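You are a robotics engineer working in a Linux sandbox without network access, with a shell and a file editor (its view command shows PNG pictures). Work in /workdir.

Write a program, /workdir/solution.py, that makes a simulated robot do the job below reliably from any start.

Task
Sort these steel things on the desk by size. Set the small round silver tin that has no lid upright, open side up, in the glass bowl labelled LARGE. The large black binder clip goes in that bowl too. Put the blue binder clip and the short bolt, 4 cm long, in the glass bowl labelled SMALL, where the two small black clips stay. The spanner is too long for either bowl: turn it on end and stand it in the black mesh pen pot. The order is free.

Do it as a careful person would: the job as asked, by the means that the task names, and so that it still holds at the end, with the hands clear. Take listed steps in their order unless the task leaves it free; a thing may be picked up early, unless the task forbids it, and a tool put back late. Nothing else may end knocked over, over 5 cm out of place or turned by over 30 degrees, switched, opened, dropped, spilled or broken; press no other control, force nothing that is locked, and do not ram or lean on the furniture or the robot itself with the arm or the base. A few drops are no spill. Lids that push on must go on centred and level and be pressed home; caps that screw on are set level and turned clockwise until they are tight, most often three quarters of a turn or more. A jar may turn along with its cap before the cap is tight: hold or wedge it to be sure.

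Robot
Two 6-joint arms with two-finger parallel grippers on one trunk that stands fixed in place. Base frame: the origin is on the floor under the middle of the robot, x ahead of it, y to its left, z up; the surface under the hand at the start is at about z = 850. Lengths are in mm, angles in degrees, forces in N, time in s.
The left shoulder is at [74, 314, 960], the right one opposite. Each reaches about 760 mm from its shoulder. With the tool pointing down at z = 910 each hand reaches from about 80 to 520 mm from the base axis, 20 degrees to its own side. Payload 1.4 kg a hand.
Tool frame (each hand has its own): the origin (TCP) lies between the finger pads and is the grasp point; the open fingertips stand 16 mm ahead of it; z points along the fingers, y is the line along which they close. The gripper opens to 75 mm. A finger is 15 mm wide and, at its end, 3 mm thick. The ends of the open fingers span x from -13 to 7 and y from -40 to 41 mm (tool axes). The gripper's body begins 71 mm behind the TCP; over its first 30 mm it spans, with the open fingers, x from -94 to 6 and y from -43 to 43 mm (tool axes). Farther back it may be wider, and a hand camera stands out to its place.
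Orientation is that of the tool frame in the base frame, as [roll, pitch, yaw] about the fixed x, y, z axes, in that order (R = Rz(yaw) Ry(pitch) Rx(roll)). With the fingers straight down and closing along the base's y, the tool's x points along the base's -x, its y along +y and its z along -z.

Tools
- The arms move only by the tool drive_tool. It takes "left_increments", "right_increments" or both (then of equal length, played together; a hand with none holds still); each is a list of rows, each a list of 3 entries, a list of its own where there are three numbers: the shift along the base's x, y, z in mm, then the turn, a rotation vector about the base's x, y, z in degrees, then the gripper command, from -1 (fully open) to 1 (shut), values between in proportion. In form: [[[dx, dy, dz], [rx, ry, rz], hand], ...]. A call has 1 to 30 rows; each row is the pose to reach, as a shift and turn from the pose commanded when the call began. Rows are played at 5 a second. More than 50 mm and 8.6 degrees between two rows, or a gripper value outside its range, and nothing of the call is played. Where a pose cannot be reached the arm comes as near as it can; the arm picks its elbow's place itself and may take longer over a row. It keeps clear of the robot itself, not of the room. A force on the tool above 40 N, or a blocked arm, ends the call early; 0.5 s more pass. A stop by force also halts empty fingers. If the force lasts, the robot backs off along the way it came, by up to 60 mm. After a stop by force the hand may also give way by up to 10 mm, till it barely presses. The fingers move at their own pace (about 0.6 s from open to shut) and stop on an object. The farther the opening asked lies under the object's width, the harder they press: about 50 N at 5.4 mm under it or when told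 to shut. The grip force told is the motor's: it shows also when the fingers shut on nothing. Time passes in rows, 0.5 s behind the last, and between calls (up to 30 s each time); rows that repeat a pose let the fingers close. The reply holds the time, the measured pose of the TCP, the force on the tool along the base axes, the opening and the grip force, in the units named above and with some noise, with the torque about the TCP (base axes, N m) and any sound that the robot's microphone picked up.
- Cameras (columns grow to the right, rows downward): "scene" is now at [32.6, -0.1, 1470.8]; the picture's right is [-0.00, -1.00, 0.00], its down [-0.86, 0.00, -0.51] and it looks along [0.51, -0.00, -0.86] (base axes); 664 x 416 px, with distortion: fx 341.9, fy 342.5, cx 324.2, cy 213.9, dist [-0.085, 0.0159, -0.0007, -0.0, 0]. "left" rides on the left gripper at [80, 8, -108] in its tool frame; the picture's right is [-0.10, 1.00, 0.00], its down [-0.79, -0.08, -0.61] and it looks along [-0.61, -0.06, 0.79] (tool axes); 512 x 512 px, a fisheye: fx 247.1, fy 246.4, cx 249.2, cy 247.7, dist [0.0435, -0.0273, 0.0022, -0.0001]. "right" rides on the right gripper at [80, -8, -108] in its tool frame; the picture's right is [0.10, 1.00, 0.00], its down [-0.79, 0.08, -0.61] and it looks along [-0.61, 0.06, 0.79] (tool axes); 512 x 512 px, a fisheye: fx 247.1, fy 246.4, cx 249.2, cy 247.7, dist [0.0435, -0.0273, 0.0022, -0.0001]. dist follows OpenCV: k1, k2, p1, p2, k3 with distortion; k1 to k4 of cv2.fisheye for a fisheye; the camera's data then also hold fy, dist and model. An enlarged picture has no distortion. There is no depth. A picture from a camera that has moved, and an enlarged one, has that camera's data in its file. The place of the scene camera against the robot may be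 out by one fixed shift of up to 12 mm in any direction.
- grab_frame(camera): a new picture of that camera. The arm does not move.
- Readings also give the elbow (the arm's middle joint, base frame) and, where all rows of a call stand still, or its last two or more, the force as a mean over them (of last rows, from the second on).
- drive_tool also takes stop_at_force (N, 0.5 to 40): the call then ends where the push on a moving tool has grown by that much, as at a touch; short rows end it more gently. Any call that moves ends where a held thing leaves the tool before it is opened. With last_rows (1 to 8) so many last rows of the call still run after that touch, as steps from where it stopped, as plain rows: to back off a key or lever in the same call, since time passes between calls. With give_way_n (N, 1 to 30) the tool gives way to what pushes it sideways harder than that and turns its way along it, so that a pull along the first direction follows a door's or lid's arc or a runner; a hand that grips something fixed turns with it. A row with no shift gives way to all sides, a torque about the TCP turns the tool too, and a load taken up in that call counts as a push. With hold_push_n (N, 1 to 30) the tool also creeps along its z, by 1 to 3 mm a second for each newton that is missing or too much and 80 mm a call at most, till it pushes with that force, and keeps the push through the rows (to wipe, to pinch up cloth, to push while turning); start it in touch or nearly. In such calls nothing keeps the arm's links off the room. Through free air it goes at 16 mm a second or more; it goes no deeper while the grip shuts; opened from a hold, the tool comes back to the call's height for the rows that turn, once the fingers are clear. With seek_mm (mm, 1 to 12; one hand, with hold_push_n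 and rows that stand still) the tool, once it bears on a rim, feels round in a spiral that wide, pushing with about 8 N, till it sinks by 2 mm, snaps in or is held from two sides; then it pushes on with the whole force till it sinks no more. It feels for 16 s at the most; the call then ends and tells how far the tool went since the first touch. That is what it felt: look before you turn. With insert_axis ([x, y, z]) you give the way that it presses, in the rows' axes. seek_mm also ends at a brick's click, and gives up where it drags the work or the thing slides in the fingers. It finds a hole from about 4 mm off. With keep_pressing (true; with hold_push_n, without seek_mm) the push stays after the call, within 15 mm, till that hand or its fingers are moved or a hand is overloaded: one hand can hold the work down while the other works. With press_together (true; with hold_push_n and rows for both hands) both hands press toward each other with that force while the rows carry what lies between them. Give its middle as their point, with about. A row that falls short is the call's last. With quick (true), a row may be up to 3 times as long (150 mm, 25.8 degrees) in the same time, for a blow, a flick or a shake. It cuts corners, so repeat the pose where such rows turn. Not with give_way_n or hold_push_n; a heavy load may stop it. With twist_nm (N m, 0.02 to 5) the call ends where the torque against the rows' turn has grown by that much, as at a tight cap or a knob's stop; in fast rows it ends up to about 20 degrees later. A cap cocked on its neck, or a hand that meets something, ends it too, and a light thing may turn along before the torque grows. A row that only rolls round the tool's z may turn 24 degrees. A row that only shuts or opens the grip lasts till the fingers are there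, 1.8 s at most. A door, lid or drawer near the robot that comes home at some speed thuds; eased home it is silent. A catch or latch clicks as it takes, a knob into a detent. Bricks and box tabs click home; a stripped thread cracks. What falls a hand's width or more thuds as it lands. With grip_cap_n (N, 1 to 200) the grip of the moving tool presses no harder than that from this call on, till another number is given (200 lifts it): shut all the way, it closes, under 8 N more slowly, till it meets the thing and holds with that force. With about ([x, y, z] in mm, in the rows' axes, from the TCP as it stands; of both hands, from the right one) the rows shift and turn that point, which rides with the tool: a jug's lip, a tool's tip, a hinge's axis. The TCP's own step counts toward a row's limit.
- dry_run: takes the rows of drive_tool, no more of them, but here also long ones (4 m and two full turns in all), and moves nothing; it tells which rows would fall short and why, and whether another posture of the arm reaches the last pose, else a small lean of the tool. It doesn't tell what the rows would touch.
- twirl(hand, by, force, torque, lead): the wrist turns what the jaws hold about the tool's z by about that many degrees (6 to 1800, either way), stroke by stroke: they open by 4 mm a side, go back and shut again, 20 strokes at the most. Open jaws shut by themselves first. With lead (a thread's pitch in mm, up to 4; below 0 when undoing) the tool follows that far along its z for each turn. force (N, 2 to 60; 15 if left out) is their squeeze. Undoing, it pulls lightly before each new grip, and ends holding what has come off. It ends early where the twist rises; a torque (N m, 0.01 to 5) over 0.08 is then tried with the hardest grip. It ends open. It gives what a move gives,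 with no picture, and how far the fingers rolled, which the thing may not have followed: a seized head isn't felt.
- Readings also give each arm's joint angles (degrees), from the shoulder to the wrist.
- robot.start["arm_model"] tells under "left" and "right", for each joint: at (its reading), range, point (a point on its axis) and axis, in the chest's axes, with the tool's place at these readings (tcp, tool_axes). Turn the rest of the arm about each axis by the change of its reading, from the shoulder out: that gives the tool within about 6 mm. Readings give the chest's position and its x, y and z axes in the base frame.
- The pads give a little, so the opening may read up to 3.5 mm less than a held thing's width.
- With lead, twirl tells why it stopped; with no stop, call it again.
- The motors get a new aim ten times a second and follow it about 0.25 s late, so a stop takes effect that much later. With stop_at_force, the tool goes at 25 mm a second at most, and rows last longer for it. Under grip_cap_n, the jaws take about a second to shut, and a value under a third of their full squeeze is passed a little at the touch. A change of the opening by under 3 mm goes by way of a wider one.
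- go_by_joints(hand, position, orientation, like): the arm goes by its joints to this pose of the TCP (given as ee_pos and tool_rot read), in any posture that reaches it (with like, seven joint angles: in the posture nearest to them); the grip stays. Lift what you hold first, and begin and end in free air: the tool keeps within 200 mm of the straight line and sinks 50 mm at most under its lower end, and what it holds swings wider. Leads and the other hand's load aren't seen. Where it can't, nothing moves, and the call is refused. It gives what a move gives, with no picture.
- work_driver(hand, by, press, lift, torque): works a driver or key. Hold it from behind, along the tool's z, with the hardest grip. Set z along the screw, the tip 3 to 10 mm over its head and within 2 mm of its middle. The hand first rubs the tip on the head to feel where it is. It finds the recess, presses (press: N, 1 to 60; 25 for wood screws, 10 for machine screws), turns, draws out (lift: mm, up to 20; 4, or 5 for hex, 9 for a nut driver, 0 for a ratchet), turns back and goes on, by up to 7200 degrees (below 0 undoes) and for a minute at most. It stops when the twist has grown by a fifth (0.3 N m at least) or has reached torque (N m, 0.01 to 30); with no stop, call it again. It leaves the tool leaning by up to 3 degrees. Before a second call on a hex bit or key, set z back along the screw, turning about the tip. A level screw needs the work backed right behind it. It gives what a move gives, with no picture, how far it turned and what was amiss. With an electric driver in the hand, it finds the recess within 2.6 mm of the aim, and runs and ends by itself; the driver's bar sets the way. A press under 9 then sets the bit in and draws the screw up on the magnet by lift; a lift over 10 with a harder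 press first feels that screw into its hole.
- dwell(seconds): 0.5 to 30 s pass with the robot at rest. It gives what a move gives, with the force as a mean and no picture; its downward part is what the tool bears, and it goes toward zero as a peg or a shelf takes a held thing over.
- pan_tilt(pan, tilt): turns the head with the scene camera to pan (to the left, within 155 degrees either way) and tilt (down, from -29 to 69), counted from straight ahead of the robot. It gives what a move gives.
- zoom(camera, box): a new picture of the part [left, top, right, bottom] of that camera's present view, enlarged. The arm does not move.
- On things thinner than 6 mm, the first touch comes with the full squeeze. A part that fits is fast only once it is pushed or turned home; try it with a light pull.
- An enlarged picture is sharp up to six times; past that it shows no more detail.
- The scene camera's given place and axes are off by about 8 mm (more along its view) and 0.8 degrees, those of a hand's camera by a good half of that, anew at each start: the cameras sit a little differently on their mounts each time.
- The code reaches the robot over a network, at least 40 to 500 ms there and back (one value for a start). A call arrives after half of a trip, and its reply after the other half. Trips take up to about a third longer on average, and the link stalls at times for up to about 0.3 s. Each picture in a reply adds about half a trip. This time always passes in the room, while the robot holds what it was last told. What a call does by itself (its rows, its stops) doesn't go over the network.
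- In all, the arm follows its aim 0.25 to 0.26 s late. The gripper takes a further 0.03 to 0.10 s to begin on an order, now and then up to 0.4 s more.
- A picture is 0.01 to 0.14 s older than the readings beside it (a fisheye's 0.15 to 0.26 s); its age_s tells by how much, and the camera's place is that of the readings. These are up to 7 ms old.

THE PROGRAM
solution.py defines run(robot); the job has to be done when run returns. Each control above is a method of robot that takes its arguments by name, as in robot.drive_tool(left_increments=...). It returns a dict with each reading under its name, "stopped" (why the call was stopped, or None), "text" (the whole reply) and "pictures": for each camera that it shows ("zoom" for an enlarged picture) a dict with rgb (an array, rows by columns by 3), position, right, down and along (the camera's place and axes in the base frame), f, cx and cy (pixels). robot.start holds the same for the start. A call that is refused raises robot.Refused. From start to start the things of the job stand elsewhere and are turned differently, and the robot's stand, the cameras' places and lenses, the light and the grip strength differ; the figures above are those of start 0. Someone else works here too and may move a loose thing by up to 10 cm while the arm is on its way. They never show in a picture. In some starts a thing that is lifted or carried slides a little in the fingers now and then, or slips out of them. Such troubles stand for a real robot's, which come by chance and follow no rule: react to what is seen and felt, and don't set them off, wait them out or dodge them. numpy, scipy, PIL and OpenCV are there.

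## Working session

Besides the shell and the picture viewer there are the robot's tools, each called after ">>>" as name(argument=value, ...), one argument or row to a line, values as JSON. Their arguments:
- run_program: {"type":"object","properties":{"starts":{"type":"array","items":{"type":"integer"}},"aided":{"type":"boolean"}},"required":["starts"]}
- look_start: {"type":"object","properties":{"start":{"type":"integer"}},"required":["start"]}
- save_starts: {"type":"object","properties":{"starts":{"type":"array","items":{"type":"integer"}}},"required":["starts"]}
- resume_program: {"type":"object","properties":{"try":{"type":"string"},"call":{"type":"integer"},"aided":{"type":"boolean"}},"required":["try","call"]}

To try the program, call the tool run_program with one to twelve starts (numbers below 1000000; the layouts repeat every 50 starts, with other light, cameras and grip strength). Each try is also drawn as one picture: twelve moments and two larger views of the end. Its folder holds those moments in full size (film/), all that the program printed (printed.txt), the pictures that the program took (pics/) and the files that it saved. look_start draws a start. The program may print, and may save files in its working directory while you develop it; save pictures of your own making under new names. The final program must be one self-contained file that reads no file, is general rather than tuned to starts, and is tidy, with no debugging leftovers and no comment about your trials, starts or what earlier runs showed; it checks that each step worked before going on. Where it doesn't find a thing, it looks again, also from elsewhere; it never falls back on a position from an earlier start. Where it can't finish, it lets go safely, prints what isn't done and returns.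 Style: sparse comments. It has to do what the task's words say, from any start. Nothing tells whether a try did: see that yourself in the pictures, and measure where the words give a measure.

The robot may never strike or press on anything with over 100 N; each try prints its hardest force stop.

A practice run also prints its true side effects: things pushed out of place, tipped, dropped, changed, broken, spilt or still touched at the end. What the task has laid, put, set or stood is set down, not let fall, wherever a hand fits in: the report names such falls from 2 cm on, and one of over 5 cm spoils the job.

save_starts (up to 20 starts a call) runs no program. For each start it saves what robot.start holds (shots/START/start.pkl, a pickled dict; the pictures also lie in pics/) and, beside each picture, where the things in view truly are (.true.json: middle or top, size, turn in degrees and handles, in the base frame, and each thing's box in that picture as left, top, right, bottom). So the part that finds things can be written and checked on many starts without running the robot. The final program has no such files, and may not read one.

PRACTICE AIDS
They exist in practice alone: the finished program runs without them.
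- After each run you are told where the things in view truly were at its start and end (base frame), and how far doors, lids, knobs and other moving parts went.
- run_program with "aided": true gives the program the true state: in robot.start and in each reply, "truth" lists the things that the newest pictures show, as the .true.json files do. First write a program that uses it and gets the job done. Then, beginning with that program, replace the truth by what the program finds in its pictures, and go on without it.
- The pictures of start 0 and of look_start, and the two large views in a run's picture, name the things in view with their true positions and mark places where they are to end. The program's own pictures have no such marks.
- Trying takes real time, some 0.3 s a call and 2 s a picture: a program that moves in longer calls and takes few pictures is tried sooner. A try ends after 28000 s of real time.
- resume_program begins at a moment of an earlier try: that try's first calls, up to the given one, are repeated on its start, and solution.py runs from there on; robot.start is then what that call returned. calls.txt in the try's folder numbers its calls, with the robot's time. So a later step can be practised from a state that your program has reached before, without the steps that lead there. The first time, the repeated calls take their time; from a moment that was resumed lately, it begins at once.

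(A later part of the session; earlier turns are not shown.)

>>> run_program(
  starts=[436,437,438,439,440,441,442,443,444,445,446,447],
)

```text
start 436: the program ran to its end; ended at 627 s after 439 calls; force stops 0; side effects: none; picture: runs/041_start436/film.png
truly, at the start (base frame, mm): silver disc tin middle [623.0, 269.0, 859.0], turned 148.0 degrees; LARGE bowl top [591.0, 154.0, 856.0], turned -111.0 degrees; large binder clip middle [492.0, 155.0, 857.0], turned 51.0 degrees; glass bowl middle [591.0, 154.0, 878.0], turned -111.0 degrees; glass bowl middle [524.0, -282.0, 878.0], turned -116.0 degrees; small bolt middle [430.0, -270.0, 856.0], turned -102.0 degrees; spanner middle [499.0, -43.0, 854.0], turned -64.0 degrees; pen pot middle [632.0, -45.0, 899.0], turned 177.0 degrees; large binder clip lever middle [470.0, 173.0, 857.0], turned to -0.0 degrees (shut 0.0, open 160.0); large binder clip lever middle [471.0, 173.0, 852.0], turned to -0.0 degrees (shut 0.0, open 160.0); large binder clip jaw middle [492.0, 156.0, 860.0], turned to -0.0 degrees (shut 0.0, open 38.0); blue binder clip jaw middle [628.0, -289.0, 856.0], turned to -0.0 degrees (shut 0.0, open 38.0); pick-up magnet middle [690.0, 370.0, 872.0], turned -90.0 degrees; kitchen scale tare button middle [714.0, 445.0, 869.0], slid to -0.0 (shut 0.0, open 2.0); foam screen wiper middle [730.0, -520.0, 865.0]; usb stick middle [700.0, -600.0, 854.0], turned -65.0 degrees
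truly, at the end (base frame, mm): silver disc tin middle [602.0, 162.0, 865.0], turned -123.0 degrees; LARGE bowl top [595.0, 153.0, 856.0], turned -113.0 degrees; large binder clip middle [597.0, 132.0, 868.0], turned 5.0 degrees; glass bowl middle [595.0, 153.0, 878.0], turned -113.0 degrees; glass bowl middle [523.0, -282.0, 878.0], turned -116.0 degrees; small bolt middle [540.0, -274.0, 862.0], turned 114.0 degrees; spanner middle [648.0, -17.0, 940.0], turned -117.0 degrees; pen pot middle [632.0, -45.0, 899.0], turned 177.0 degrees; small binder clip jaw middle [535.0, -303.0, 867.0], turned to -0.0 degrees (shut 0.0, open 38.0); blue binder clip jaw middle [521.0, -269.0, 864.0], turned to -0.0 degrees (shut 0.0, open 38.0)
truly, parts that move: large binder clip lever turns from 0 (shut) to 160 (open) degrees: -0 at the start, -0 to -0 on the way, -0 at the end; large binder clip lever turns from 0 (shut) to 160 (open) degrees: -0 at the start, -0 to -0 on the way, -0 at the end; large binder clip jaw turns from 0 (shut) to 38 (open) degrees: -0 at the start, -0 to -0 on the way, -0 at the end; blue binder clip jaw turns from 0 (shut) to 38 (open) degrees: -0 at the start, -0 to -0 on the way, -0 at the end; kitchen scale tare button slides from 0 (shut) to 2 (open) mm: -0 at the start, -0 to -0 on the way, -0 at the end; small binder clip jaw turns from 0 (shut) to 38 (open) degrees: -0 at the start, -0 to -0 on the way, -0 at the end; small binder clip lever turns from 0 (shut) to 160 (open) degrees: -0 at the start, -0 to -0 on the way, -0 at the end; small binder clip lever turns from 0 (shut) to 160 (open) degrees: -0 at the start, -0 to -0 on the way, -0 at the end
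Looking again: the tin is not where it was.
Looking again: the grip on the blue clip failed.

start 437: the program ran to its end; ended at 510 s after 376 calls; force stops 0; side effects: none; picture: runs/041_start437/film.png
truly, at the start (base frame, mm): silver disc tin middle [520.0, 278.0, 859.0], turned 96.0 degrees; LARGE bowl top [496.0, 68.0, 856.0], turned -89.0 degrees; large binder clip middle [393.0, 142.0, 857.0], turned 149.0 degrees; glass bowl middle [496.0, 68.0, 878.0], turned -89.0 degrees; blue binder clip middle [501.0, -262.0, 854.0], turned -66.0 degrees; glass bowl middle [388.0, -212.0, 878.0], turned 0.0 degrees; small bolt middle [306.0, -67.0, 856.0], turned -88.0 degrees; spanner middle [413.0, -50.0, 854.0], turned -176.0 degrees; pen pot middle [526.0, -177.0, 899.0], turned 96.0 degrees; small binder clip jaw middle [393.0, -213.0, 862.0], turned to -0.0 degrees (shut 0.0, open 38.0); small binder clip jaw middle [402.0, -192.0, 867.0], turned to -0.0 degrees (shut 0.0, open 38.0); blue binder clip jaw middle [502.0, -262.0, 856.0], turned to -0.0 degrees (shut 0.0, open 38.0); kitchen scale tare button middle [614.0, 445.0, 869.0], slid to -0.0 (shut 0.0, open 2.0); pick-up magnet middle [590.0, 370.0, 872.0], turned -90.0 degrees; cell tester middle [619.0, 675.0, 862.0], turned -90.0 degrees; cell tester test button middle [640.0, 644.0, 876.0], slid to -0.0 (shut 0.0, open 5.0)
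truly, at the end (base frame, mm): silver disc tin middle [500.0, 57.0, 865.0], turned 91.0 degrees; LARGE bowl top [496.0, 68.0, 856.0], turned -90.0 degrees; large binder clip middle [499.0, 86.0, 867.0], turned 178.0 degrees; glass bowl middle [496.0, 68.0, 878.0], turned -90.0 degrees; glass bowl middle [388.0, -212.0, 878.0], turned 0.0 degrees; small bolt middle [382.0, -231.0, 861.0], turned 160.0 degrees; spanner middle [547.0, -63.0, 927.0], turned 91.0 degrees; pen pot middle [549.0, -81.0, 899.0], turned 99.0 degrees; blue binder clip jaw middle [367.0, -204.0, 863.0], turned to -0.0 degrees (shut 0.0, open 38.0); pick-up magnet middle [590.0, 370.0, 872.0], turned -90.0 degrees; kitchen scale tare button middle [614.0, 445.0, 869.0], slid to -0.0 (shut 0.0, open 2.0); usb stick middle [600.0, -600.0, 854.0], turned -65.0 degrees; small binder clip jaw middle [402.0, -192.0, 867.0], turned to -0.0 degrees (shut 0.0, open 38.0); foam screen wiper middle [630.0, -520.0, 865.0]; cell tester test button middle [640.0, 644.0, 876.0], slid to -0.0 (shut 0.0, open 5.0); cell tester middle [619.0, 675.0, 862.0], turned -90.0 degrees
truly, parts that move: small binder clip jaw turns from 0 (shut) to 38 (open) degrees: -0 at the start, -0 to -0 on the way, -0 at the end; small binder clip jaw turns from 0 (shut) to 38 (open) degrees: -0 at the start, -0 to -0 on the way, -0 at the end; blue binder clip jaw turns from 0 (shut) to 38 (open) degrees: -0 at the start, -0 to -0 on the way, -0 at the end; kitchen scale tare button slides from 0 (shut) to 2 (open) mm: -0 at the start, -0 to -0 on the way, -0 at the end; cell tester test button slides from 0 (shut) to 5 (open) mm: -0 at the start, -0 to -0 on the way, -0 at the end; small binder clip jaw turns from 0 (shut)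 to 38 (open) degrees: -0 at the start, -0 to -0 on the way, -0 at the end; small binder clip lever turns from 0 (shut) to 160 (open) degrees: -0 at the start, -0 to -0 on the way, -0 at the end; small binder clip lever turns from 0 (shut) to 160 (open) degrees: -0 at the start, -0 to -0 on the way, -0 at the end

start 438: the program ran to its end; ended at 518 s after 365 calls; force stops 0; side effects: none; picture: runs/041_start438/film.png
truly, at the start (base frame, mm): silver disc tin middle [492.0, 296.0, 859.0], turned 152.0 degrees; LARGE bowl top [590.0, 175.0, 856.0], turned 27.0 degrees; large binder clip middle [421.0, 265.0, 857.0], turned 8.0 degrees; glass bowl middle [590.0, 175.0, 878.0], turned 27.0 degrees; blue binder clip middle [524.0, -273.0, 854.0], turned 108.0 degrees; glass bowl middle [587.0, -182.0, 878.0], turned 1.0 degrees; small bolt middle [501.0, -142.0, 856.0], turned -93.0 degrees; spanner middle [431.0, -22.0, 854.0], turned 71.0 degrees; pen pot middle [574.0, -8.0, 899.0], turned -131.0 degrees; blue binder clip jaw middle [524.0, -273.0, 856.0], turned to -0.0 degrees (shut 0.0, open 38.0); small binder clip jaw middle [600.0, -162.0, 867.0], turned to -0.0 degrees (shut 0.0, open 38.0); large binder clip lever middle [417.0, 293.0, 857.0], turned to -0.0 degrees (shut 0.0, open 160.0); large binder clip lever middle [417.0, 293.0, 852.0], turned to -0.0 degrees (shut 0.0, open 160.0); large binder clip jaw middle [420.0, 266.0, 860.0], turned to -0.0 degrees (shut 0.0, open 38.0); foam screen wiper middle [730.0, -520.0, 865.0]; pick-up magnet middle [690.0, 370.0, 872.0], turned -90.0 degrees
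truly, at the end (base frame, mm): silver disc tin middle [598.0, 168.0, 865.0], turned 175.0 degrees; LARGE bowl top [589.0, 177.0, 856.0], turned 31.0 degrees; glass bowl middle [589.0, 177.0, 878.0], turned 31.0 degrees; blue binder clip middle [611.0, -176.0, 862.0], turned 94.0 degrees; glass bowl middle [587.0, -182.0, 878.0], turned 1.0 degrees; small bolt middle [583.0, -191.0, 860.0], turned 178.0 degrees; spanner middle [584.0, -24.0, 927.0], turned -59.0 degrees; pen pot middle [574.0, -8.0, 899.0], turned -131.0 degrees
truly, parts that move: blue binder clip jaw turns from 0 (shut) to 38 (open) degrees: -0 at the start, -0 to -0 on the way, -0 at the end; small binder clip jaw turns from 0 (shut) to 38 (open) degrees: -0 at the start, -0 to -0 on the way, -0 at the end; large binder clip lever turns from 0 (shut) to 160 (open) degrees: -0 at the start, -0 to -0 on the way, -0 at the end; large binder clip lever turns from 0 (shut) to 160 (open) degrees: -0 at the start, -0 to -0 on the way, -0 at the end; large binder clip jaw turns from 0 (shut) to 38 (open) degrees: -0 at the start, -0 to -0 on the way, -0 at the end; blue binder clip lever turns from 0 (shut) to 160 (open) degrees: -0 at the start, -0 to -0 on the way, -0 at the end; blue binder clip lever turns from 0 (shut) to 160 (open) degrees: -0 at the start, -0 to -0 on the way, -0 at the end; small binder clip lever turns from 0 (shut) to 160 (open) degrees: -0 at the start, -0 to -0 on the way, -0 at the end

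start 439: the program ran to its end; ended at 515 s after 371 calls; force stops 0; side effects: none; picture: runs/041_start439/film.png
truly, at the start (base frame, mm): silver disc tin middle [411.0, 265.0, 859.0], turned -2.0 degrees; LARGE bowl top [536.0, 178.0, 856.0], turned -148.0 degrees; large binder clip middle [404.0, 167.0, 857.0], turned -131.0 degrees; glass bowl middle [536.0, 178.0, 878.0], turned -148.0 degrees; glass bowl middle [542.0, -138.0, 878.0], turned -42.0 degrees; small bolt middle [366.0, -94.0, 856.0], turned -2.0 degrees; spanner middle [427.0, 8.0, 854.0], turned 96.0 degrees; pen pot middle [570.0, 26.0, 899.0], turned -100.0 degrees; large binder clip jaw middle [405.0, 167.0, 860.0], turned to -0.0 degrees (shut 0.0, open 38.0); large binder clip lever middle [426.0, 149.0, 857.0], turned to -0.0 degrees (shut 0.0, open 160.0); large binder clip lever middle [426.0, 149.0, 852.0], turned to -0.0 degrees (shut 0.0, open 160.0); small binder clip jaw middle [566.0, -133.0, 867.0], turned to -0.0 degrees (shut 0.0, open 38.0); pick-up magnet middle [640.0, 370.0, 872.0], turned -90.0 degrees; foam screen wiper middle [680.0, -520.0, 865.0]; usb stick middle [650.0, -600.0, 854.0], turned -65.0 degrees; kitchen scale middle [750.0, 500.0, 859.0], turned -90.0 degrees
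truly, at the end (base frame, mm): silver disc tin middle [544.0, 187.0, 865.0], turned 119.0 degrees; LARGE bowl top [536.0, 178.0, 856.0], turned -149.0 degrees; large binder clip middle [532.0, 159.0, 867.0], turned -16.0 degrees; glass bowl middle [536.0, 178.0, 878.0], turned -149.0 degrees; blue binder clip middle [541.0, -118.0, 861.0], turned -167.0 degrees; glass bowl middle [542.0, -140.0, 878.0], turned -42.0 degrees; small bolt middle [538.0, -156.0, 862.0], turned -11.0 degrees; spanner middle [584.0, 16.0, 926.0], turned 145.0 degrees; pen pot middle [570.0, 26.0, 899.0], turned -100.0 degrees; usb stick middle [650.0, -600.0, 854.0], turned -65.0 degrees; pick-up magnet middle [640.0, 370.0, 872.0], turned -90.0 degrees; kitchen scale tare button middle [664.0, 445.0, 869.0], slid to -0.0 (shut 0.0, open 2.0); foam screen wiper middle [680.0, -520.0, 865.0]; large binder clip lever middle [539.0, 182.0, 884.0], turned to 0.0 degrees (shut 0.0, open 160.0); large binder clip lever middle [538.0, 178.0, 888.0], turned to -0.0 degrees (shut 0.0, open 160.0); cell tester middle [669.0, 675.0, 862.0], turned -90.0 degrees
truly, parts that move: large binder clip jaw turns from 0 (shut) to 38 (open) degrees: -0 at the start, -0 to -0 on the way, -0 at the end; large binder clip lever turns from 0 (shut) to 160 (open) degrees: -0 at the start, -0 to -0 on the way, -0 at the end; large binder clip lever turns from 0 (shut) to 160 (open) degrees: -0 at the start, -0 to -0 on the way, -0 at the end; small binder clip jaw turns from 0 (shut) to 38 (open) degrees: -0 at the start, -0 to -0 on the way, -0 at the end; cell tester spring contact slides from 0 (shut) to 1 (open) mm: -0 at the start, -0 to -0 on the way, -0 at the end; large binder clip lever turns from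 0 (shut) to 160 (open) degrees: -0 at the start, -0 to -0 on the way, -0 at the end; blue binder clip jaw turns from 0 (shut) to 38 (open) degrees: -0 at the start, -0 to -0 on the way, -0 at the end; kitchen scale tare button slides from 0 (shut) to 2 (open) mm: -0 at the start, -0 to -0 on the way, -0 at the end

start 440: the program ran to its end; ended at 615 s after 390 calls; force stops 0; side effects: none; picture: runs/041_start440/film.png
truly, at the start (base frame, mm): silver disc tin middle [399.0, 170.0, 859.0], turned -139.0 degrees; LARGE bowl top [594.0, 249.0, 856.0], turned 6.0 degrees; large binder clip middle [517.0, 114.0, 857.0], turned -153.0 degrees; glass bowl middle [594.0, 249.0, 878.0], turned 6.0 degrees; blue binder clip middle [406.0, -225.0, 854.0], turned -163.0 degrees; glass bowl middle [568.0, -268.0, 878.0], turned 105.0 degrees; small bolt middle [456.0, -276.0, 856.0], turned -114.0 degrees; spanner middle [424.0, -15.0, 854.0], turned -54.0 degrees; pen pot middle [565.0, -15.0, 899.0], turned -106.0 degrees; blue binder clip jaw middle [406.0, -225.0, 856.0], turned to -0.0 degrees (shut 0.0, open 38.0); large binder clip jaw middle [517.0, 113.0, 860.0], turned to -0.0 degrees (shut 0.0, open 38.0); large binder clip lever middle [530.0, 89.0, 857.0], turned to -0.0 degrees (shut 0.0, open 160.0); large binder clip lever middle [529.0, 89.0, 852.0], turned to -0.0 degrees (shut 0.0, open 160.0); pick-up magnet middle [640.0, 420.0, 872.0], turned -90.0 degrees; foam screen wiper middle [680.0, -470.0, 865.0]; kitchen scale tare button middle [664.0, 495.0, 869.0], slid to -0.0 (shut 0.0, open 2.0)
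truly, at the end (base frame, mm): silver disc tin middle [603.0, 242.0, 865.0], turned 120.0 degrees; LARGE bowl top [594.0, 249.0, 856.0], turned 7.0 degrees; large binder clip middle [594.0, 269.0, 868.0], turned -163.0 degrees; glass bowl middle [594.0, 249.0, 878.0], turned 7.0 degrees; glass bowl middle [568.0, -269.0, 878.0], turned 104.0 degrees; small bolt middle [561.0, -288.0, 861.0], turned 160.0 degrees; spanner middle [572.0, 1.0, 927.0], turned 77.0 degrees; pen pot middle [565.0, -16.0, 899.0], turned -106.0 degrees; pick-up magnet middle [640.0, 420.0, 872.0], turned -90.0 degrees; usb stick middle [650.0, -550.0, 854.0], turned -65.0 degrees; kitchen scale tare button middle [664.0, 495.0, 869.0], slid to -0.0 (shut 0.0, open 2.0); blue binder clip lever middle [587.0, -274.0, 879.0], turned to 0.0 degrees (shut 0.0, open 160.0); blue binder clip jaw middle [586.0, -274.0, 862.0], turned to -0.0 degrees (shut 0.0, open 38.0); large binder clip jaw middle [593.0, 271.0, 871.0], turned to -0.0 degrees (shut 0.0, open 38.0); foam screen wiper middle [680.0, -470.0, 865.0]; large binder clip lever middle [599.0, 250.0, 888.0], turned to -0.0 degrees (shut 0.0, open 160.0)
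truly, parts that move: blue binder clip jaw turns from 0 (shut) to 38 (open) degrees: -0 at the start, -0 to -0 on the way, -0 at the end; large binder clip jaw turns from 0 (shut) to 38 (open) degrees: -0 at the start, -0 to -0 on the way, -0 at the end; large binder clip lever turns from 0 (shut) to 160 (open) degrees: -0 at the start, -0 to -0 on the way, -0 at the end; large binder clip lever turns from 0 (shut) to 160 (open) degrees: -0 at the start, -0 to -0 on the way, -0 at the end; kitchen scale tare button slides from 0 (shut) to 2 (open) mm: -0 at the start, -0 to -0 on the way, -0 at the end; blue binder clip lever turns from 0 (shut) to 160 (open) degrees: -0 at the start, -0 to -0 on the way, -0 at the end; blue binder clip lever turns from 0 (shut) to 160 (open) degrees: -0 at the start, -0 to -0 on the way, -0 at the end; small binder clip jaw turns from 0 (shut) to 38 (open) degrees: -0 at the start, -0 to -0 on the way, -0 at the end
Looking again: the rim of a pot is not where it was.

start 441: the program ran to its end; ended at 625 s after 361 calls; force stops 0; side effects: none; picture: runs/041_start441/film.png
truly, at the start (base frame, mm): silver disc tin middle [523.0, 386.0, 859.0], turned -116.0 degrees; LARGE bowl top [577.0, 261.0, 856.0], turned -144.0 degrees; large binder clip middle [437.0, 277.0, 857.0], turned -125.0 degrees; glass bowl middle [577.0, 261.0, 878.0], turned -144.0 degrees; glass bowl middle [641.0, -219.0, 878.0], turned -66.0 degrees; small bolt middle [565.0, -94.0, 856.0], turned 20.0 degrees; spanner middle [481.0, 56.0, 854.0], turned -107.0 degrees; pen pot middle [614.0, 106.0, 899.0], turned 180.0 degrees; blue binder clip jaw middle [488.0, -236.0, 856.0], turned to -0.0 degrees (shut 0.0, open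 38.0); small binder clip jaw middle [665.0, -224.0, 867.0], turned to -0.0 degrees (shut 0.0, open 38.0); large binder clip jaw middle [438.0, 277.0, 860.0], turned to -0.0 degrees (shut 0.0, open 38.0); large binder clip lever middle [460.0, 261.0, 857.0], turned to -0.0 degrees (shut 0.0, open 160.0); large binder clip lever middle [460.0, 261.0, 852.0], turned to -0.0 degrees (shut 0.0, open 160.0); usb stick middle [700.0, -500.0, 854.0], turned -65.0 degrees; pick-up magnet middle [690.0, 470.0, 872.0], turned -90.0 degrees; kitchen scale tare button middle [714.0, 545.0, 869.0], slid to -0.0 (shut 0.0, open 2.0)
truly, at the end (base frame, mm): silver disc tin middle [585.0, 270.0, 865.0], turned -143.0 degrees; LARGE bowl top [577.0, 261.0, 856.0], turned -144.0 degrees; large binder clip middle [578.0, 241.0, 867.0], turned -4.0 degrees; glass bowl middle [577.0, 261.0, 878.0], turned -144.0 degrees; glass bowl middle [633.0, -216.0, 878.0], turned -55.0 degrees; spanner middle [615.0, 88.0, 926.0], turned 87.0 degrees; pen pot middle [614.0, 106.0, 899.0], turned 180.0 degrees; large binder clip lever middle [580.0, 264.0, 884.0], turned to 0.0 degrees (shut 0.0, open 160.0); large binder clip lever middle [580.0, 261.0, 888.0], turned to -0.0 degrees (shut 0.0, open 160.0); large binder clip jaw middle [578.0, 239.0, 871.0], turned to -0.0 degrees (shut 0.0, open 38.0); pick-up magnet middle [690.0, 470.0, 872.0], turned -90.0 degrees
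truly, parts that move: blue binder clip jaw turns from 0 (shut) to 38 (open) degrees: -0 at the start, -0 to -0 on the way, -0 at the end; small binder clip jaw turns from 0 (shut) to 38 (open) degrees: -0 at the start, -0 to -0 on the way, -0 at the end; large binder clip jaw turns from 0 (shut) to 38 (open) degrees: -0 at the start, -0 to -0 on the way, -0 at the end; large binder clip lever turns from 0 (shut) to 160 (open) degrees: -0 at the start, -0 to -0 on the way, -0 at the end; large binder clip lever turns from 0 (shut) to 160 (open) degrees: -0 at the start, -0 to -0 on the way, -0 at the end; kitchen scale tare button slides from 0 (shut) to 2 (open) mm: -0 at the start, -0 to -0 on the way, -0 at the end; blue binder clip lever turns from 0 (shut) to 160 (open) degrees: -0 at the start, -0 to -0 on the way, -0 at the end; blue binder clip lever turns from 0 (shut) to 160 (open) degrees: -0 at the start, -0 to -0 on the way, -0 at the end

start 442: the program ran to its end; ended at 505 s after 378 calls; force stops 0; side effects: none; picture: runs/041_start442/film.png
truly, at the start (base frame, mm): silver disc tin middle [409.0, 348.0, 859.0], turned 151.0 degrees; LARGE bowl top [498.0, 160.0, 856.0], turned -174.0 degrees; large binder clip middle [365.0, 44.0, 857.0], turned -121.0 degrees; glass bowl middle [498.0, 160.0, 878.0], turned -174.0 degrees; blue binder clip middle [465.0, -311.0, 854.0], turned 0.0 degrees; glass bowl middle [515.0, -201.0, 878.0], turned -87.0 degrees; small bolt middle [351.0, -97.0, 856.0], turned 146.0 degrees; spanner middle [427.0, -4.0, 854.0], turned -88.0 degrees; pen pot middle [522.0, -65.0, 899.0], turned -68.0 degrees; blue binder clip lever middle [465.0, -294.0, 855.0], turned to -0.0 degrees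 (shut 0.0, open 160.0); blue binder clip jaw middle [465.0, -311.0, 856.0], turned to -0.0 degrees (shut 0.0, open 38.0); blue binder clip lever middle [465.0, -294.0, 852.0], turned to -0.0 degrees (shut 0.0, open 160.0); small binder clip jaw middle [536.0, -214.0, 867.0], turned to -0.0 degrees (shut 0.0, open 38.0); foam screen wiper middle [630.0, -470.0, 865.0]; kitchen scale tare button middle [614.0, 495.0, 869.0], slid to -0.0 (shut 0.0, open 2.0); pick-up magnet middle [590.0, 420.0, 872.0], turned -90.0 degrees
truly, at the end (base frame, mm): silver disc tin middle [503.0, 169.0, 865.0], turned 120.0 degrees; LARGE bowl top [498.0, 160.0, 856.0], turned -174.0 degrees; glass bowl middle [498.0, 160.0, 878.0], turned -174.0 degrees; blue binder clip middle [525.0, -189.0, 862.0], turned -9.0 degrees; glass bowl middle [515.0, -201.0, 878.0], turned -88.0 degrees; small bolt middle [505.0, -203.0, 862.0], turned -91.0 degrees; spanner middle [522.0, -83.0, 927.0], turned -93.0 degrees; pen pot middle [522.0, -65.0, 899.0], turned -69.0 degrees; usb stick middle [600.0, -550.0, 854.0], turned -65.0 degrees; pick-up magnet middle [590.0, 420.0, 872.0], turned -90.0 degrees; foam screen wiper middle [630.0, -470.0, 865.0]; kitchen scale tare button middle [614.0, 495.0, 869.0], slid to -0.0 (shut 0.0, open 2.0); small binder clip lever middle [520.0, -210.0, 867.0], turned to -0.0 degrees (shut 0.0, open 160.0); small binder clip lever middle [520.0, -210.0, 864.0], turned to -0.0 degrees (shut 0.0, open 160.0); small binder clip jaw middle [516.0, -206.0, 862.0], turned to -0.0 degrees (shut 0.0, open 38.0); small binder clip middle [516.0, -205.0, 860.0], turned -105.0 degrees
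truly, parts that move: blue binder clip lever turns from 0 (shut) to 160 (open) degrees: -0 at the start, -0 to -0 on the way, -0 at the end; blue binder clip jaw turns from 0 (shut) to 38 (open) degrees: -0 at the start, -0 to -0 on the way, -0 at the end; blue binder clip lever turns from 0 (shut) to 160 (open) degrees: -0 at the start, -0 to -0 on the way, -0 at the end; small binder clip jaw turns from 0 (shut) to 38 (open) degrees: -0 at the start, -0 to -0 on the way, -0 at the end; kitchen scale tare button slides from 0 (shut) to 2 (open) mm: -0 at the start, -0 to -0 on the way, -0 at the end; large binder clip lever turns from 0 (shut) to 160 (open) degrees: -0 at the start, -0 to -0 on the way, -0 at the end; large binder clip lever turns from 0 (shut) to 160 (open) degrees: -0 at the start, -0 to -0 on the way, -0 at the end; large binder clip lever turns from 0 (shut) to 160 (open) degrees: -0 at the start, -0 to -0 on the way, -0 at the end
Looking again: the spanner is not where it was.

start 443: the program ran to its end; ended at 536 s after 373 calls; force stops 0; side effects: none; picture: runs/041_start443/film.png
truly, at the start (base frame, mm): silver disc tin middle [455.0, 327.0, 859.0], turned 30.0 degrees; LARGE bowl top [611.0, 163.0, 856.0], turned 96.0 degrees; large binder clip middle [541.0, 268.0, 857.0], turned 10.0 degrees; glass bowl middle [611.0, 163.0, 878.0], turned 96.0 degrees; glass bowl middle [567.0, -122.0, 878.0], turned 71.0 degrees; small bolt middle [461.0, -279.0, 856.0], turned -85.0 degrees; spanner middle [466.0, 63.0, 854.0], turned -51.0 degrees; pen pot middle [599.0, 34.0, 899.0], turned -164.0 degrees; blue binder clip jaw middle [452.0, -218.0, 856.0], turned to -0.0 degrees (shut 0.0, open 38.0); small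 binder clip jaw middle [570.0, -118.0, 862.0], turned to -0.0 degrees (shut 0.0, open 38.0); large binder clip lever middle [536.0, 296.0, 857.0], turned to -0.0 degrees (shut 0.0, open 160.0); large binder clip lever middle [536.0, 296.0, 852.0], turned to -0.0 degrees (shut 0.0, open 160.0); foam screen wiper middle [730.0, -470.0, 865.0]; large binder clip jaw middle [541.0, 269.0, 860.0], turned to -0.0 degrees (shut 0.0, open 38.0); usb stick middle [700.0, -550.0, 854.0], turned -65.0 degrees; pick-up magnet middle [690.0, 420.0, 872.0], turned -90.0 degrees
truly, at the end (base frame, mm): silver disc tin middle [620.0, 162.0, 865.0], turned 32.0 degrees; LARGE bowl top [611.0, 163.0, 856.0], turned 96.0 degrees; glass bowl middle [611.0, 163.0, 878.0], turned 96.0 degrees; blue binder clip middle [588.0, -127.0, 862.0], turned 78.0 degrees; glass bowl middle [567.0, -122.0, 878.0], turned 71.0 degrees; spanner middle [586.0, 55.0, 938.0], turned -49.0 degrees; pen pot middle [599.0, 34.0, 899.0], turned -164.0 degrees; usb stick middle [700.0, -550.0, 854.0], turned -65.0 degrees
truly, parts that move: blue binder clip jaw turns from 0 (shut) to 38 (open) degrees: -0 at the start, -0 to -0 on the way, -0 at the end; small binder clip jaw turns from 0 (shut) to 38 (open) degrees: -0 at the start, -0 to -0 on the way, -0 at the end; large binder clip lever turns from 0 (shut) to 160 (open) degrees: -0 at the start, -0 to -0 on the way, -0 at the end; large binder clip lever turns from 0 (shut) to 160 (open) degrees: -0 at the start, -0 to -0 on the way, -0 at the end; large binder clip jaw turns from 0 (shut) to 38 (open) degrees: -0 at the start, -0 to -0 on the way, -0 at the end; blue binder clip lever turns from 0 (shut) to 160 (open) degrees: -0 at the start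, -0 to -0 on the way, -0 at the end; blue binder clip lever turns from 0 (shut) to 160 (open) degrees: -0 at the start, -0 to -0 on the way, -0 at the end; small binder clip lever turns from 0 (shut) to 160 (open) degrees: -0 at the start, -0 to -0 on the way, -0 at the end

start 444: the program ran to its end; ended at 686 s after 449 calls; force stops 0; side effects: none; picture: runs/041_start444/film.png
truly, at the start (base frame, mm): silver disc tin middle [527.0, 230.0, 859.0], turned 153.0 degrees; LARGE bowl top [595.0, -1.0, 856.0], turned 42.0 degrees; large binder clip middle [431.0, 109.0, 857.0], turned 158.0 degrees; glass bowl middle [595.0, -1.0, 878.0], turned 42.0 degrees; blue binder clip middle [482.0, -319.0, 854.0], turned -143.0 degrees; glass bowl middle [573.0, -265.0, 878.0], turned 165.0 degrees; small bolt middle [415.0, -226.0, 856.0], turned 88.0 degrees; spanner middle [467.0, -60.0, 854.0], turned 108.0 degrees; pen pot middle [610.0, -130.0, 899.0], turned -90.0 degrees; blue binder clip jaw middle [482.0, -319.0, 856.0], turned to -0.0 degrees (shut 0.0, open 38.0); blue binder clip lever middle [492.0, -332.0, 855.0], turned to -0.0 degrees (shut 0.0, open 160.0); blue binder clip lever middle [492.0, -332.0, 852.0], turned to -0.0 degrees (shut 0.0, open 160.0); large binder clip jaw middle [431.0, 108.0, 860.0], turned to -0.0 degrees (shut 0.0, open 38.0); large binder clip lever middle [421.0, 82.0, 857.0], turned to -0.0 degrees (shut 0.0, open 160.0); large binder clip lever middle [421.0, 83.0, 852.0], turned to -0.0 degrees (shut 0.0, open 160.0); pick-up magnet middle [690.0, 270.0, 872.0], turned -90.0 degrees
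truly, at the end (base frame, mm): silver disc tin middle [603.0, -7.0, 865.0], turned -172.0 degrees; LARGE bowl top [595.0, -1.0, 856.0], turned 41.0 degrees; large binder clip middle [621.0, -9.0, 880.0], turned 73.0 degrees; glass bowl middle [595.0, -1.0, 878.0], turned 41.0 degrees; blue binder clip middle [593.0, -253.0, 862.0], turned -68.0 degrees; glass bowl middle [574.0, -266.0, 878.0], turned 163.0 degrees; small bolt middle [588.0, -281.0, 861.0], turned -138.0 degrees; spanner middle [619.0, -116.0, 926.0], turned -115.0 degrees; pen pot middle [610.0, -130.0, 899.0], turned -90.0 degrees; blue binder clip lever middle [592.0, -254.0, 879.0], turned to 0.0 degrees (shut 0.0, open 160.0); blue binder clip lever middle [595.0, -252.0, 879.0], turned to 0.0 degrees (shut 0.0, open 160.0); blue binder clip jaw middle [591.0, -254.0, 862.0], turned to -0.0 degrees (shut 0.0, open 38.0)
truly, parts that move: blue binder clip jaw turns from 0 (shut) to 38 (open) degrees: -0 at the start, -0 to -0 on the way, -0 at the end; blue binder clip lever turns from 0 (shut) to 160 (open) degrees: -0 at the start, -0 to -0 on the way, -0 at the end; blue binder clip lever turns from 0 (shut) to 160 (open) degrees: -0 at the start, -0 to -0 on the way, -0 at the end; large binder clip jaw turns from 0 (shut) to 38 (open) degrees: -0 at the start, -0 to -0 on the way, -0 at the end; large binder clip lever turns from 0 (shut) to 160 (open) degrees: -0 at the start, -0 to -0 on the way, -0 at the end; large binder clip lever turns from 0 (shut) to 160 (open) degrees: -0 at the start, -0 to -0 on the way, -0 at the end; cell tester spring contact slides from 0 (shut) to 1 (open) mm: -0 at the start, -0 to -0 on the way, -0 at the end; small binder clip jaw turns from 0 (shut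) to 38 (open) degrees: -0 at the start, -0 to -0 on the way, -0 at the end
Looking again: the grip on the tin failed.
Looking again: the spanner is no longer in the fingers.
Looking again: the right arm stopped: stopped in row 1 (right hand): the held thing left the tool; the commanded pose is now the measured one.

start 445: the program ran to its end; ended at 639 s after 471 calls; force stops 0; side effects: none; picture: runs/041_start445/film.png
truly, at the start (base frame, mm): silver disc tin middle [562.0, 315.0, 859.0], turned -20.0 degrees; LARGE bowl top [600.0, 220.0, 856.0], turned -90.0 degrees; large binder clip middle [518.0, 183.0, 857.0], turned 58.0 degrees; glass bowl middle [600.0, 220.0, 878.0], turned -90.0 degrees; blue binder clip middle [442.0, -300.0, 854.0], turned -123.0 degrees; glass bowl middle [561.0, -76.0, 878.0], turned 97.0 degrees; small bolt middle [421.0, -48.0, 856.0], turned -67.0 degrees; spanner middle [421.0, 81.0, 854.0], turned 99.0 degrees; pen pot middle [602.0, 62.0, 899.0], turned 177.0 degrees; blue binder clip jaw middle [442.0, -300.0, 856.0], turned to -0.0 degrees (shut 0.0, open 38.0); blue binder clip lever middle [456.0, -309.0, 855.0], turned to -0.0 degrees (shut 0.0, open 160.0); blue binder clip lever middle [456.0, -309.0, 852.0], turned to -0.0 degrees (shut 0.0, open 160.0); small binder clip jaw middle [561.0, -71.0, 862.0], turned to -0.0 degrees (shut 0.0, open 38.0); foam screen wiper middle [730.0, -420.0, 865.0]; pick-up magnet middle [690.0, 470.0, 872.0], turned -90.0 degrees; large binder clip lever middle [494.0, 199.0, 857.0], turned to -0.0 degrees (shut 0.0, open 160.0)
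truly, at the end (base frame, mm): silver disc tin middle [660.0, 289.0, 865.0], turned 20.0 degrees; glass bowl middle [649.0, 291.0, 878.0], turned -92.0 degrees; blue binder clip middle [579.0, -81.0, 862.0], turned -111.0 degrees; glass bowl middle [566.0, -79.0, 878.0], turned 97.0 degrees; small bolt middle [571.0, -100.0, 862.0], turned 10.0 degrees; spanner middle [606.0, 46.0, 926.0], turned 101.0 degrees; pen pot middle [602.0, 62.0, 899.0], turned 177.0 degrees; pick-up magnet middle [690.0, 470.0, 872.0], turned -90.0 degrees; large binder clip jaw middle [660.0, 313.0, 882.0], turned to -0.0 degrees (shut 0.0, open 38.0)
truly, parts that move: blue binder clip jaw turns from 0 (shut) to 38 (open) degrees: -0 at the start, -0 to -0 on the way, -0 at the end; blue binder clip lever turns from 0 (shut) to 160 (open) degrees: -0 at the start, -0 to -0 on the way, -0 at the end; blue binder clip lever turns from 0 (shut) to 160 (open) degrees: -0 at the start, -0 to -0 on the way, -0 at the end; small binder clip jaw turns from 0 (shut) to 38 (open) degrees: -0 at the start, -0 to -0 on the way, -0 at the end; large binder clip lever turns from 0 (shut) to 160 (open) degrees: -0 at the start, -0 to -0 on the way, -0 at the end; large binder clip lever turns from 0 (shut) to 160 (open) degrees: -0 at the start, -0 to -0 on the way, -0 at the end; large binder clip lever turns from 0 (shut) to 160 (open) degrees: -0 at the start, -0 to -0 on the way, -0 at the end; large binder clip jaw turns from 0 (shut) to 38 (open) degrees: -0 at the start, -0 to -0 on the way, -0 at the end
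Looking again: the rim of a bowl is not where it was.
Looking again: the left arm stopped: stopped in row 8 (left hand): the held thing left the tool; the commanded pose is now the measured one.
Looking again: the left arm stopped: stopped in row 6 (left hand): the held thing left the tool; the commanded pose is now the measured one.

start 446: the program ran to its end; ended at 696 s after 409 calls; force stops 0; side effects: none; picture: runs/041_start446/film.png
truly, at the start (base frame, mm): silver disc tin middle [591.0, 331.0, 859.0], turned -71.0 degrees; LARGE bowl top [501.0, 194.0, 856.0], turned -120.0 degrees; large binder clip middle [603.0, 208.0, 857.0], turned -54.0 degrees; glass bowl middle [501.0, 194.0, 878.0], turned -120.0 degrees; blue binder clip middle [421.0, -285.0, 854.0], turned 95.0 degrees; glass bowl middle [629.0, -310.0, 878.0], turned 63.0 degrees; small bolt middle [452.0, -175.0, 856.0], turned -32.0 degrees; spanner middle [445.0, -29.0, 854.0], turned 101.0 degrees; pen pot middle [590.0, -13.0, 899.0], turned 13.0 degrees; blue binder clip lever middle [404.0, -287.0, 854.0], turned to -0.0 degrees (shut 0.0, open 160.0); blue binder clip lever middle [404.0, -287.0, 851.0], turned to -0.0 degrees (shut 0.0, open 160.0); blue binder clip jaw middle [421.0, -285.0, 856.0], turned to -0.0 degrees (shut 0.0, open 38.0); large binder clip jaw middle [604.0, 208.0, 860.0], turned to -0.0 degrees (shut 0.0, open 38.0); large binder clip lever middle [626.0, 225.0, 857.0], turned to -0.0 degrees (shut 0.0, open 160.0); pick-up magnet middle [690.0, 370.0, 872.0], turned -90.0 degrees; kitchen scale tare button middle [714.0, 445.0, 869.0], slid to -0.0 (shut 0.0, open 2.0)
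truly, at the end (base frame, mm): silver disc tin middle [514.0, 199.0, 865.0], turned -78.0 degrees; LARGE bowl top [504.0, 193.0, 856.0], turned -118.0 degrees; large binder clip middle [487.0, 186.0, 867.0], turned -62.0 degrees; glass bowl middle [504.0, 193.0, 878.0], turned -118.0 degrees; glass bowl middle [629.0, -310.0, 878.0], turned 63.0 degrees; small bolt middle [632.0, -319.0, 861.0], turned -25.0 degrees; spanner middle [610.0, 11.0, 939.0], turned -136.0 degrees; pen pot middle [590.0, -13.0, 899.0], turned 13.0 degrees; large binder clip lever middle [505.0, 196.0, 888.0], turned to -0.0 degrees (shut 0.0, open 160.0); large binder clip lever middle [508.0, 197.0, 884.0], turned to 0.0 degrees (shut 0.0, open 160.0); large binder clip jaw middle [486.0, 186.0, 871.0], turned to -0.0 degrees (shut 0.0, open 38.0); blue binder clip jaw middle [653.0, -325.0, 871.0], turned to -0.0 degrees (shut 0.0, open 38.0)
truly, parts that move: blue binder clip lever turns from 0 (shut) to 160 (open) degrees: -0 at the start, -0 to -0 on the way, -0 at the end; blue binder clip lever turns from 0 (shut) to 160 (open) degrees: -0 at the start, -0 to -0 on the way, -0 at the end; blue binder clip jaw turns from 0 (shut) to 38 (open) degrees: -0 at the start, -0 to -0 on the way, -0 at the end; large binder clip jaw turns from 0 (shut) to 38 (open) degrees: -0 at the start, -0 to -0 on the way, -0 at the end; large binder clip lever turns from 0 (shut) to 160 (open) degrees: -0 at the start, -0 to -0 on the way, -0 at the end; kitchen scale tare button slides from 0 (shut) to 2 (open) mm: -0 at the start, -0 to -0 on the way, -0 at the end; small binder clip lever turns from 0 (shut) to 160 (open) degrees: -0 at the start, -0 to -0 on the way, -0 at the end; small binder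 clip jaw turns from 0 (shut) to 38 (open) degrees: -0 at the start, -0 to -0 on the way, -0 at the end
Looking again: the large clip is not where it was.

start 447: the program ran to its end; ended at 488 s after 372 calls; force stops 0; side effects: none; picture: runs/041_start447/film.png
truly, at the start (base frame, mm): silver disc tin middle [627.0, 274.0, 859.0], turned -63.0 degrees; LARGE bowl top [629.0, 122.0, 856.0], turned -152.0 degrees; large binder clip middle [495.0, 279.0, 857.0], turned 71.0 degrees; glass bowl middle [629.0, 122.0, 878.0], turned -152.0 degrees; blue binder clip middle [613.0, -321.0, 854.0], turned 136.0 degrees; glass bowl middle [615.0, -211.0, 878.0], turned -179.0 degrees; small bolt middle [486.0, -234.0, 856.0], turned 9.0 degrees; spanner middle [497.0, 37.0, 854.0], turned -92.0 degrees; pen pot middle [609.0, -23.0, 899.0], turned 20.0 degrees; large binder clip lever middle [468.0, 289.0, 857.0], turned to -0.0 degrees (shut 0.0, open 160.0); large binder clip lever middle [468.0, 289.0, 852.0], turned to -0.0 degrees (shut 0.0, open 160.0); large binder clip jaw middle [494.0, 280.0, 860.0], turned to -0.0 degrees (shut 0.0, open 38.0); blue binder clip lever middle [601.0, -333.0, 855.0], turned to -0.0 degrees (shut 0.0, open 160.0); blue binder clip jaw middle [613.0, -321.0, 856.0], turned to -0.0 degrees (shut 0.0, open 38.0); pick-up magnet middle [740.0, 420.0, 872.0], turned -90.0 degrees; foam screen wiper middle [780.0, -470.0, 865.0]
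truly, at the end (base frame, mm): silver disc tin middle [638.0, 122.0, 865.0], turned -19.0 degrees; LARGE bowl top [629.0, 122.0, 856.0], turned -152.0 degrees; large binder clip middle [652.0, 111.0, 880.0], turned 70.0 degrees; glass bowl middle [629.0, 122.0, 878.0], turned -152.0 degrees; glass bowl middle [615.0, -211.0, 878.0], turned -179.0 degrees; spanner middle [593.0, -19.0, 926.0], turned -16.0 degrees; pen pot middle [609.0, -23.0, 899.0], turned 20.0 degrees; small binder clip jaw middle [601.0, -231.0, 867.0], turned to -0.0 degrees (shut 0.0, open 38.0)
truly, parts that move: large binder clip lever turns from 0 (shut) to 160 (open) degrees: -0 at the start, -0 to -0 on the way, -0 at the end; large binder clip lever turns from 0 (shut) to 160 (open) degrees: -0 at the start, -0 to -0 on the way, -0 at the end; large binder clip jaw turns from 0 (shut) to 38 (open) degrees: -0 at the start, -0 to -0 on the way, -0 at the end; blue binder clip lever turns from 0 (shut) to 160 (open) degrees: -0 at the start, -0 to 0.2 on the way, 0.2 at the end; blue binder clip jaw turns from 0 (shut) to 38 (open) degrees: -0 at the start, -0 to -0 on the way, -0 at the end; blue binder clip lever turns from 0 (shut) to 160 (open) degrees: -0 at the start, -0 to -0 on the way, -0 at the end; blue binder clip lever turns from 0 (shut) to 160 (open) degrees: -0 at the start, -0 to -0 on the way, -0 at the end; large binder clip lever turns from 0 (shut) to 160 (open) degrees: -0 at the start, -0 to -0 on the way, -0 at the end
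```

```bash
cd /workdir; cmp solution.py final_041.py && echo same; ls runs | tail -14; cat dev/endsf.py
```

```text
same
040_start428
040_start433
041_start436
041_start437
041_start438
041_start439
041_start440
041_start441
041_start442
041_start443
041_start444
041_start445
041_start446
041_start447
"""endsf RUN...: from saved pictures, the last look into each bowl and the last look at the pot"""
import sys,glob,os,json,cv2,numpy as np
rows=[]
for run in sys.argv[1:]:
    fs=sorted(glob.glob('/workdir/runs/%s/pics/*.png'%run),key=lambda f:int(os.path.basename(f).split('_')[0]))
    kinds=[os.path.basename(f)[:-4].split('_')[1] for f in fs]; last={}
    for k,f in enumerate(fs):
        if kinds[k] in("left","right") and kinds[k+1:k+5]==["zoom"]*4 and k>5 and json.load(open(f[:-3]+"json"))["position"][2]>1015 and int(os.path.basename(fs[k+1]).split("_")[0])-int(os.path.basename(f).split("_")[0])<10: last[kinds[k]]=f
    ims=[]
    for side in('left','right'):
        im=cv2.imread(last[side])[30:250,90:410]; im=cv2.resize(im,(349,240),interpolation=cv2.INTER_CUBIC)
        ims.append(im)
    im=cv2.imread(fs[-1]); h,w=im.shape[:2]; im=im[:,max((w-h)//2,0):(w+h)//2]; ims.append(cv2.resize(im,(240,240),interpolation=cv2.INTER_AREA))
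    row=np.ascontiguousarray(np.hstack(ims))
    for c,t in(((0,0,0),3),((0,255,255),1)): cv2.putText(row,run,(3,14),0,0.5,c,t)
    rows.append(row)
if len(rows)>3:
    if len(rows)%2: rows.append(rows[0]*0)
    rows=[np.hstack(rows[k:k+2]) for k in range(0,len(rows),2)]
cv2.imwrite('/workdir/v/a.png',np.vstack(rows))
```

```bash
cd /workdir; python3 dev/endsf.py 041_start436 041_start437 041_start438 041_start439 041_start440 041_start441; cp v/a.png v/a1.png; python3 dev/endsf.py 041_start442 041_start443 041_start444 041_start445 041_start446 041_start447; cp v/a.png v/a2.png
```

```text
(no output)
```

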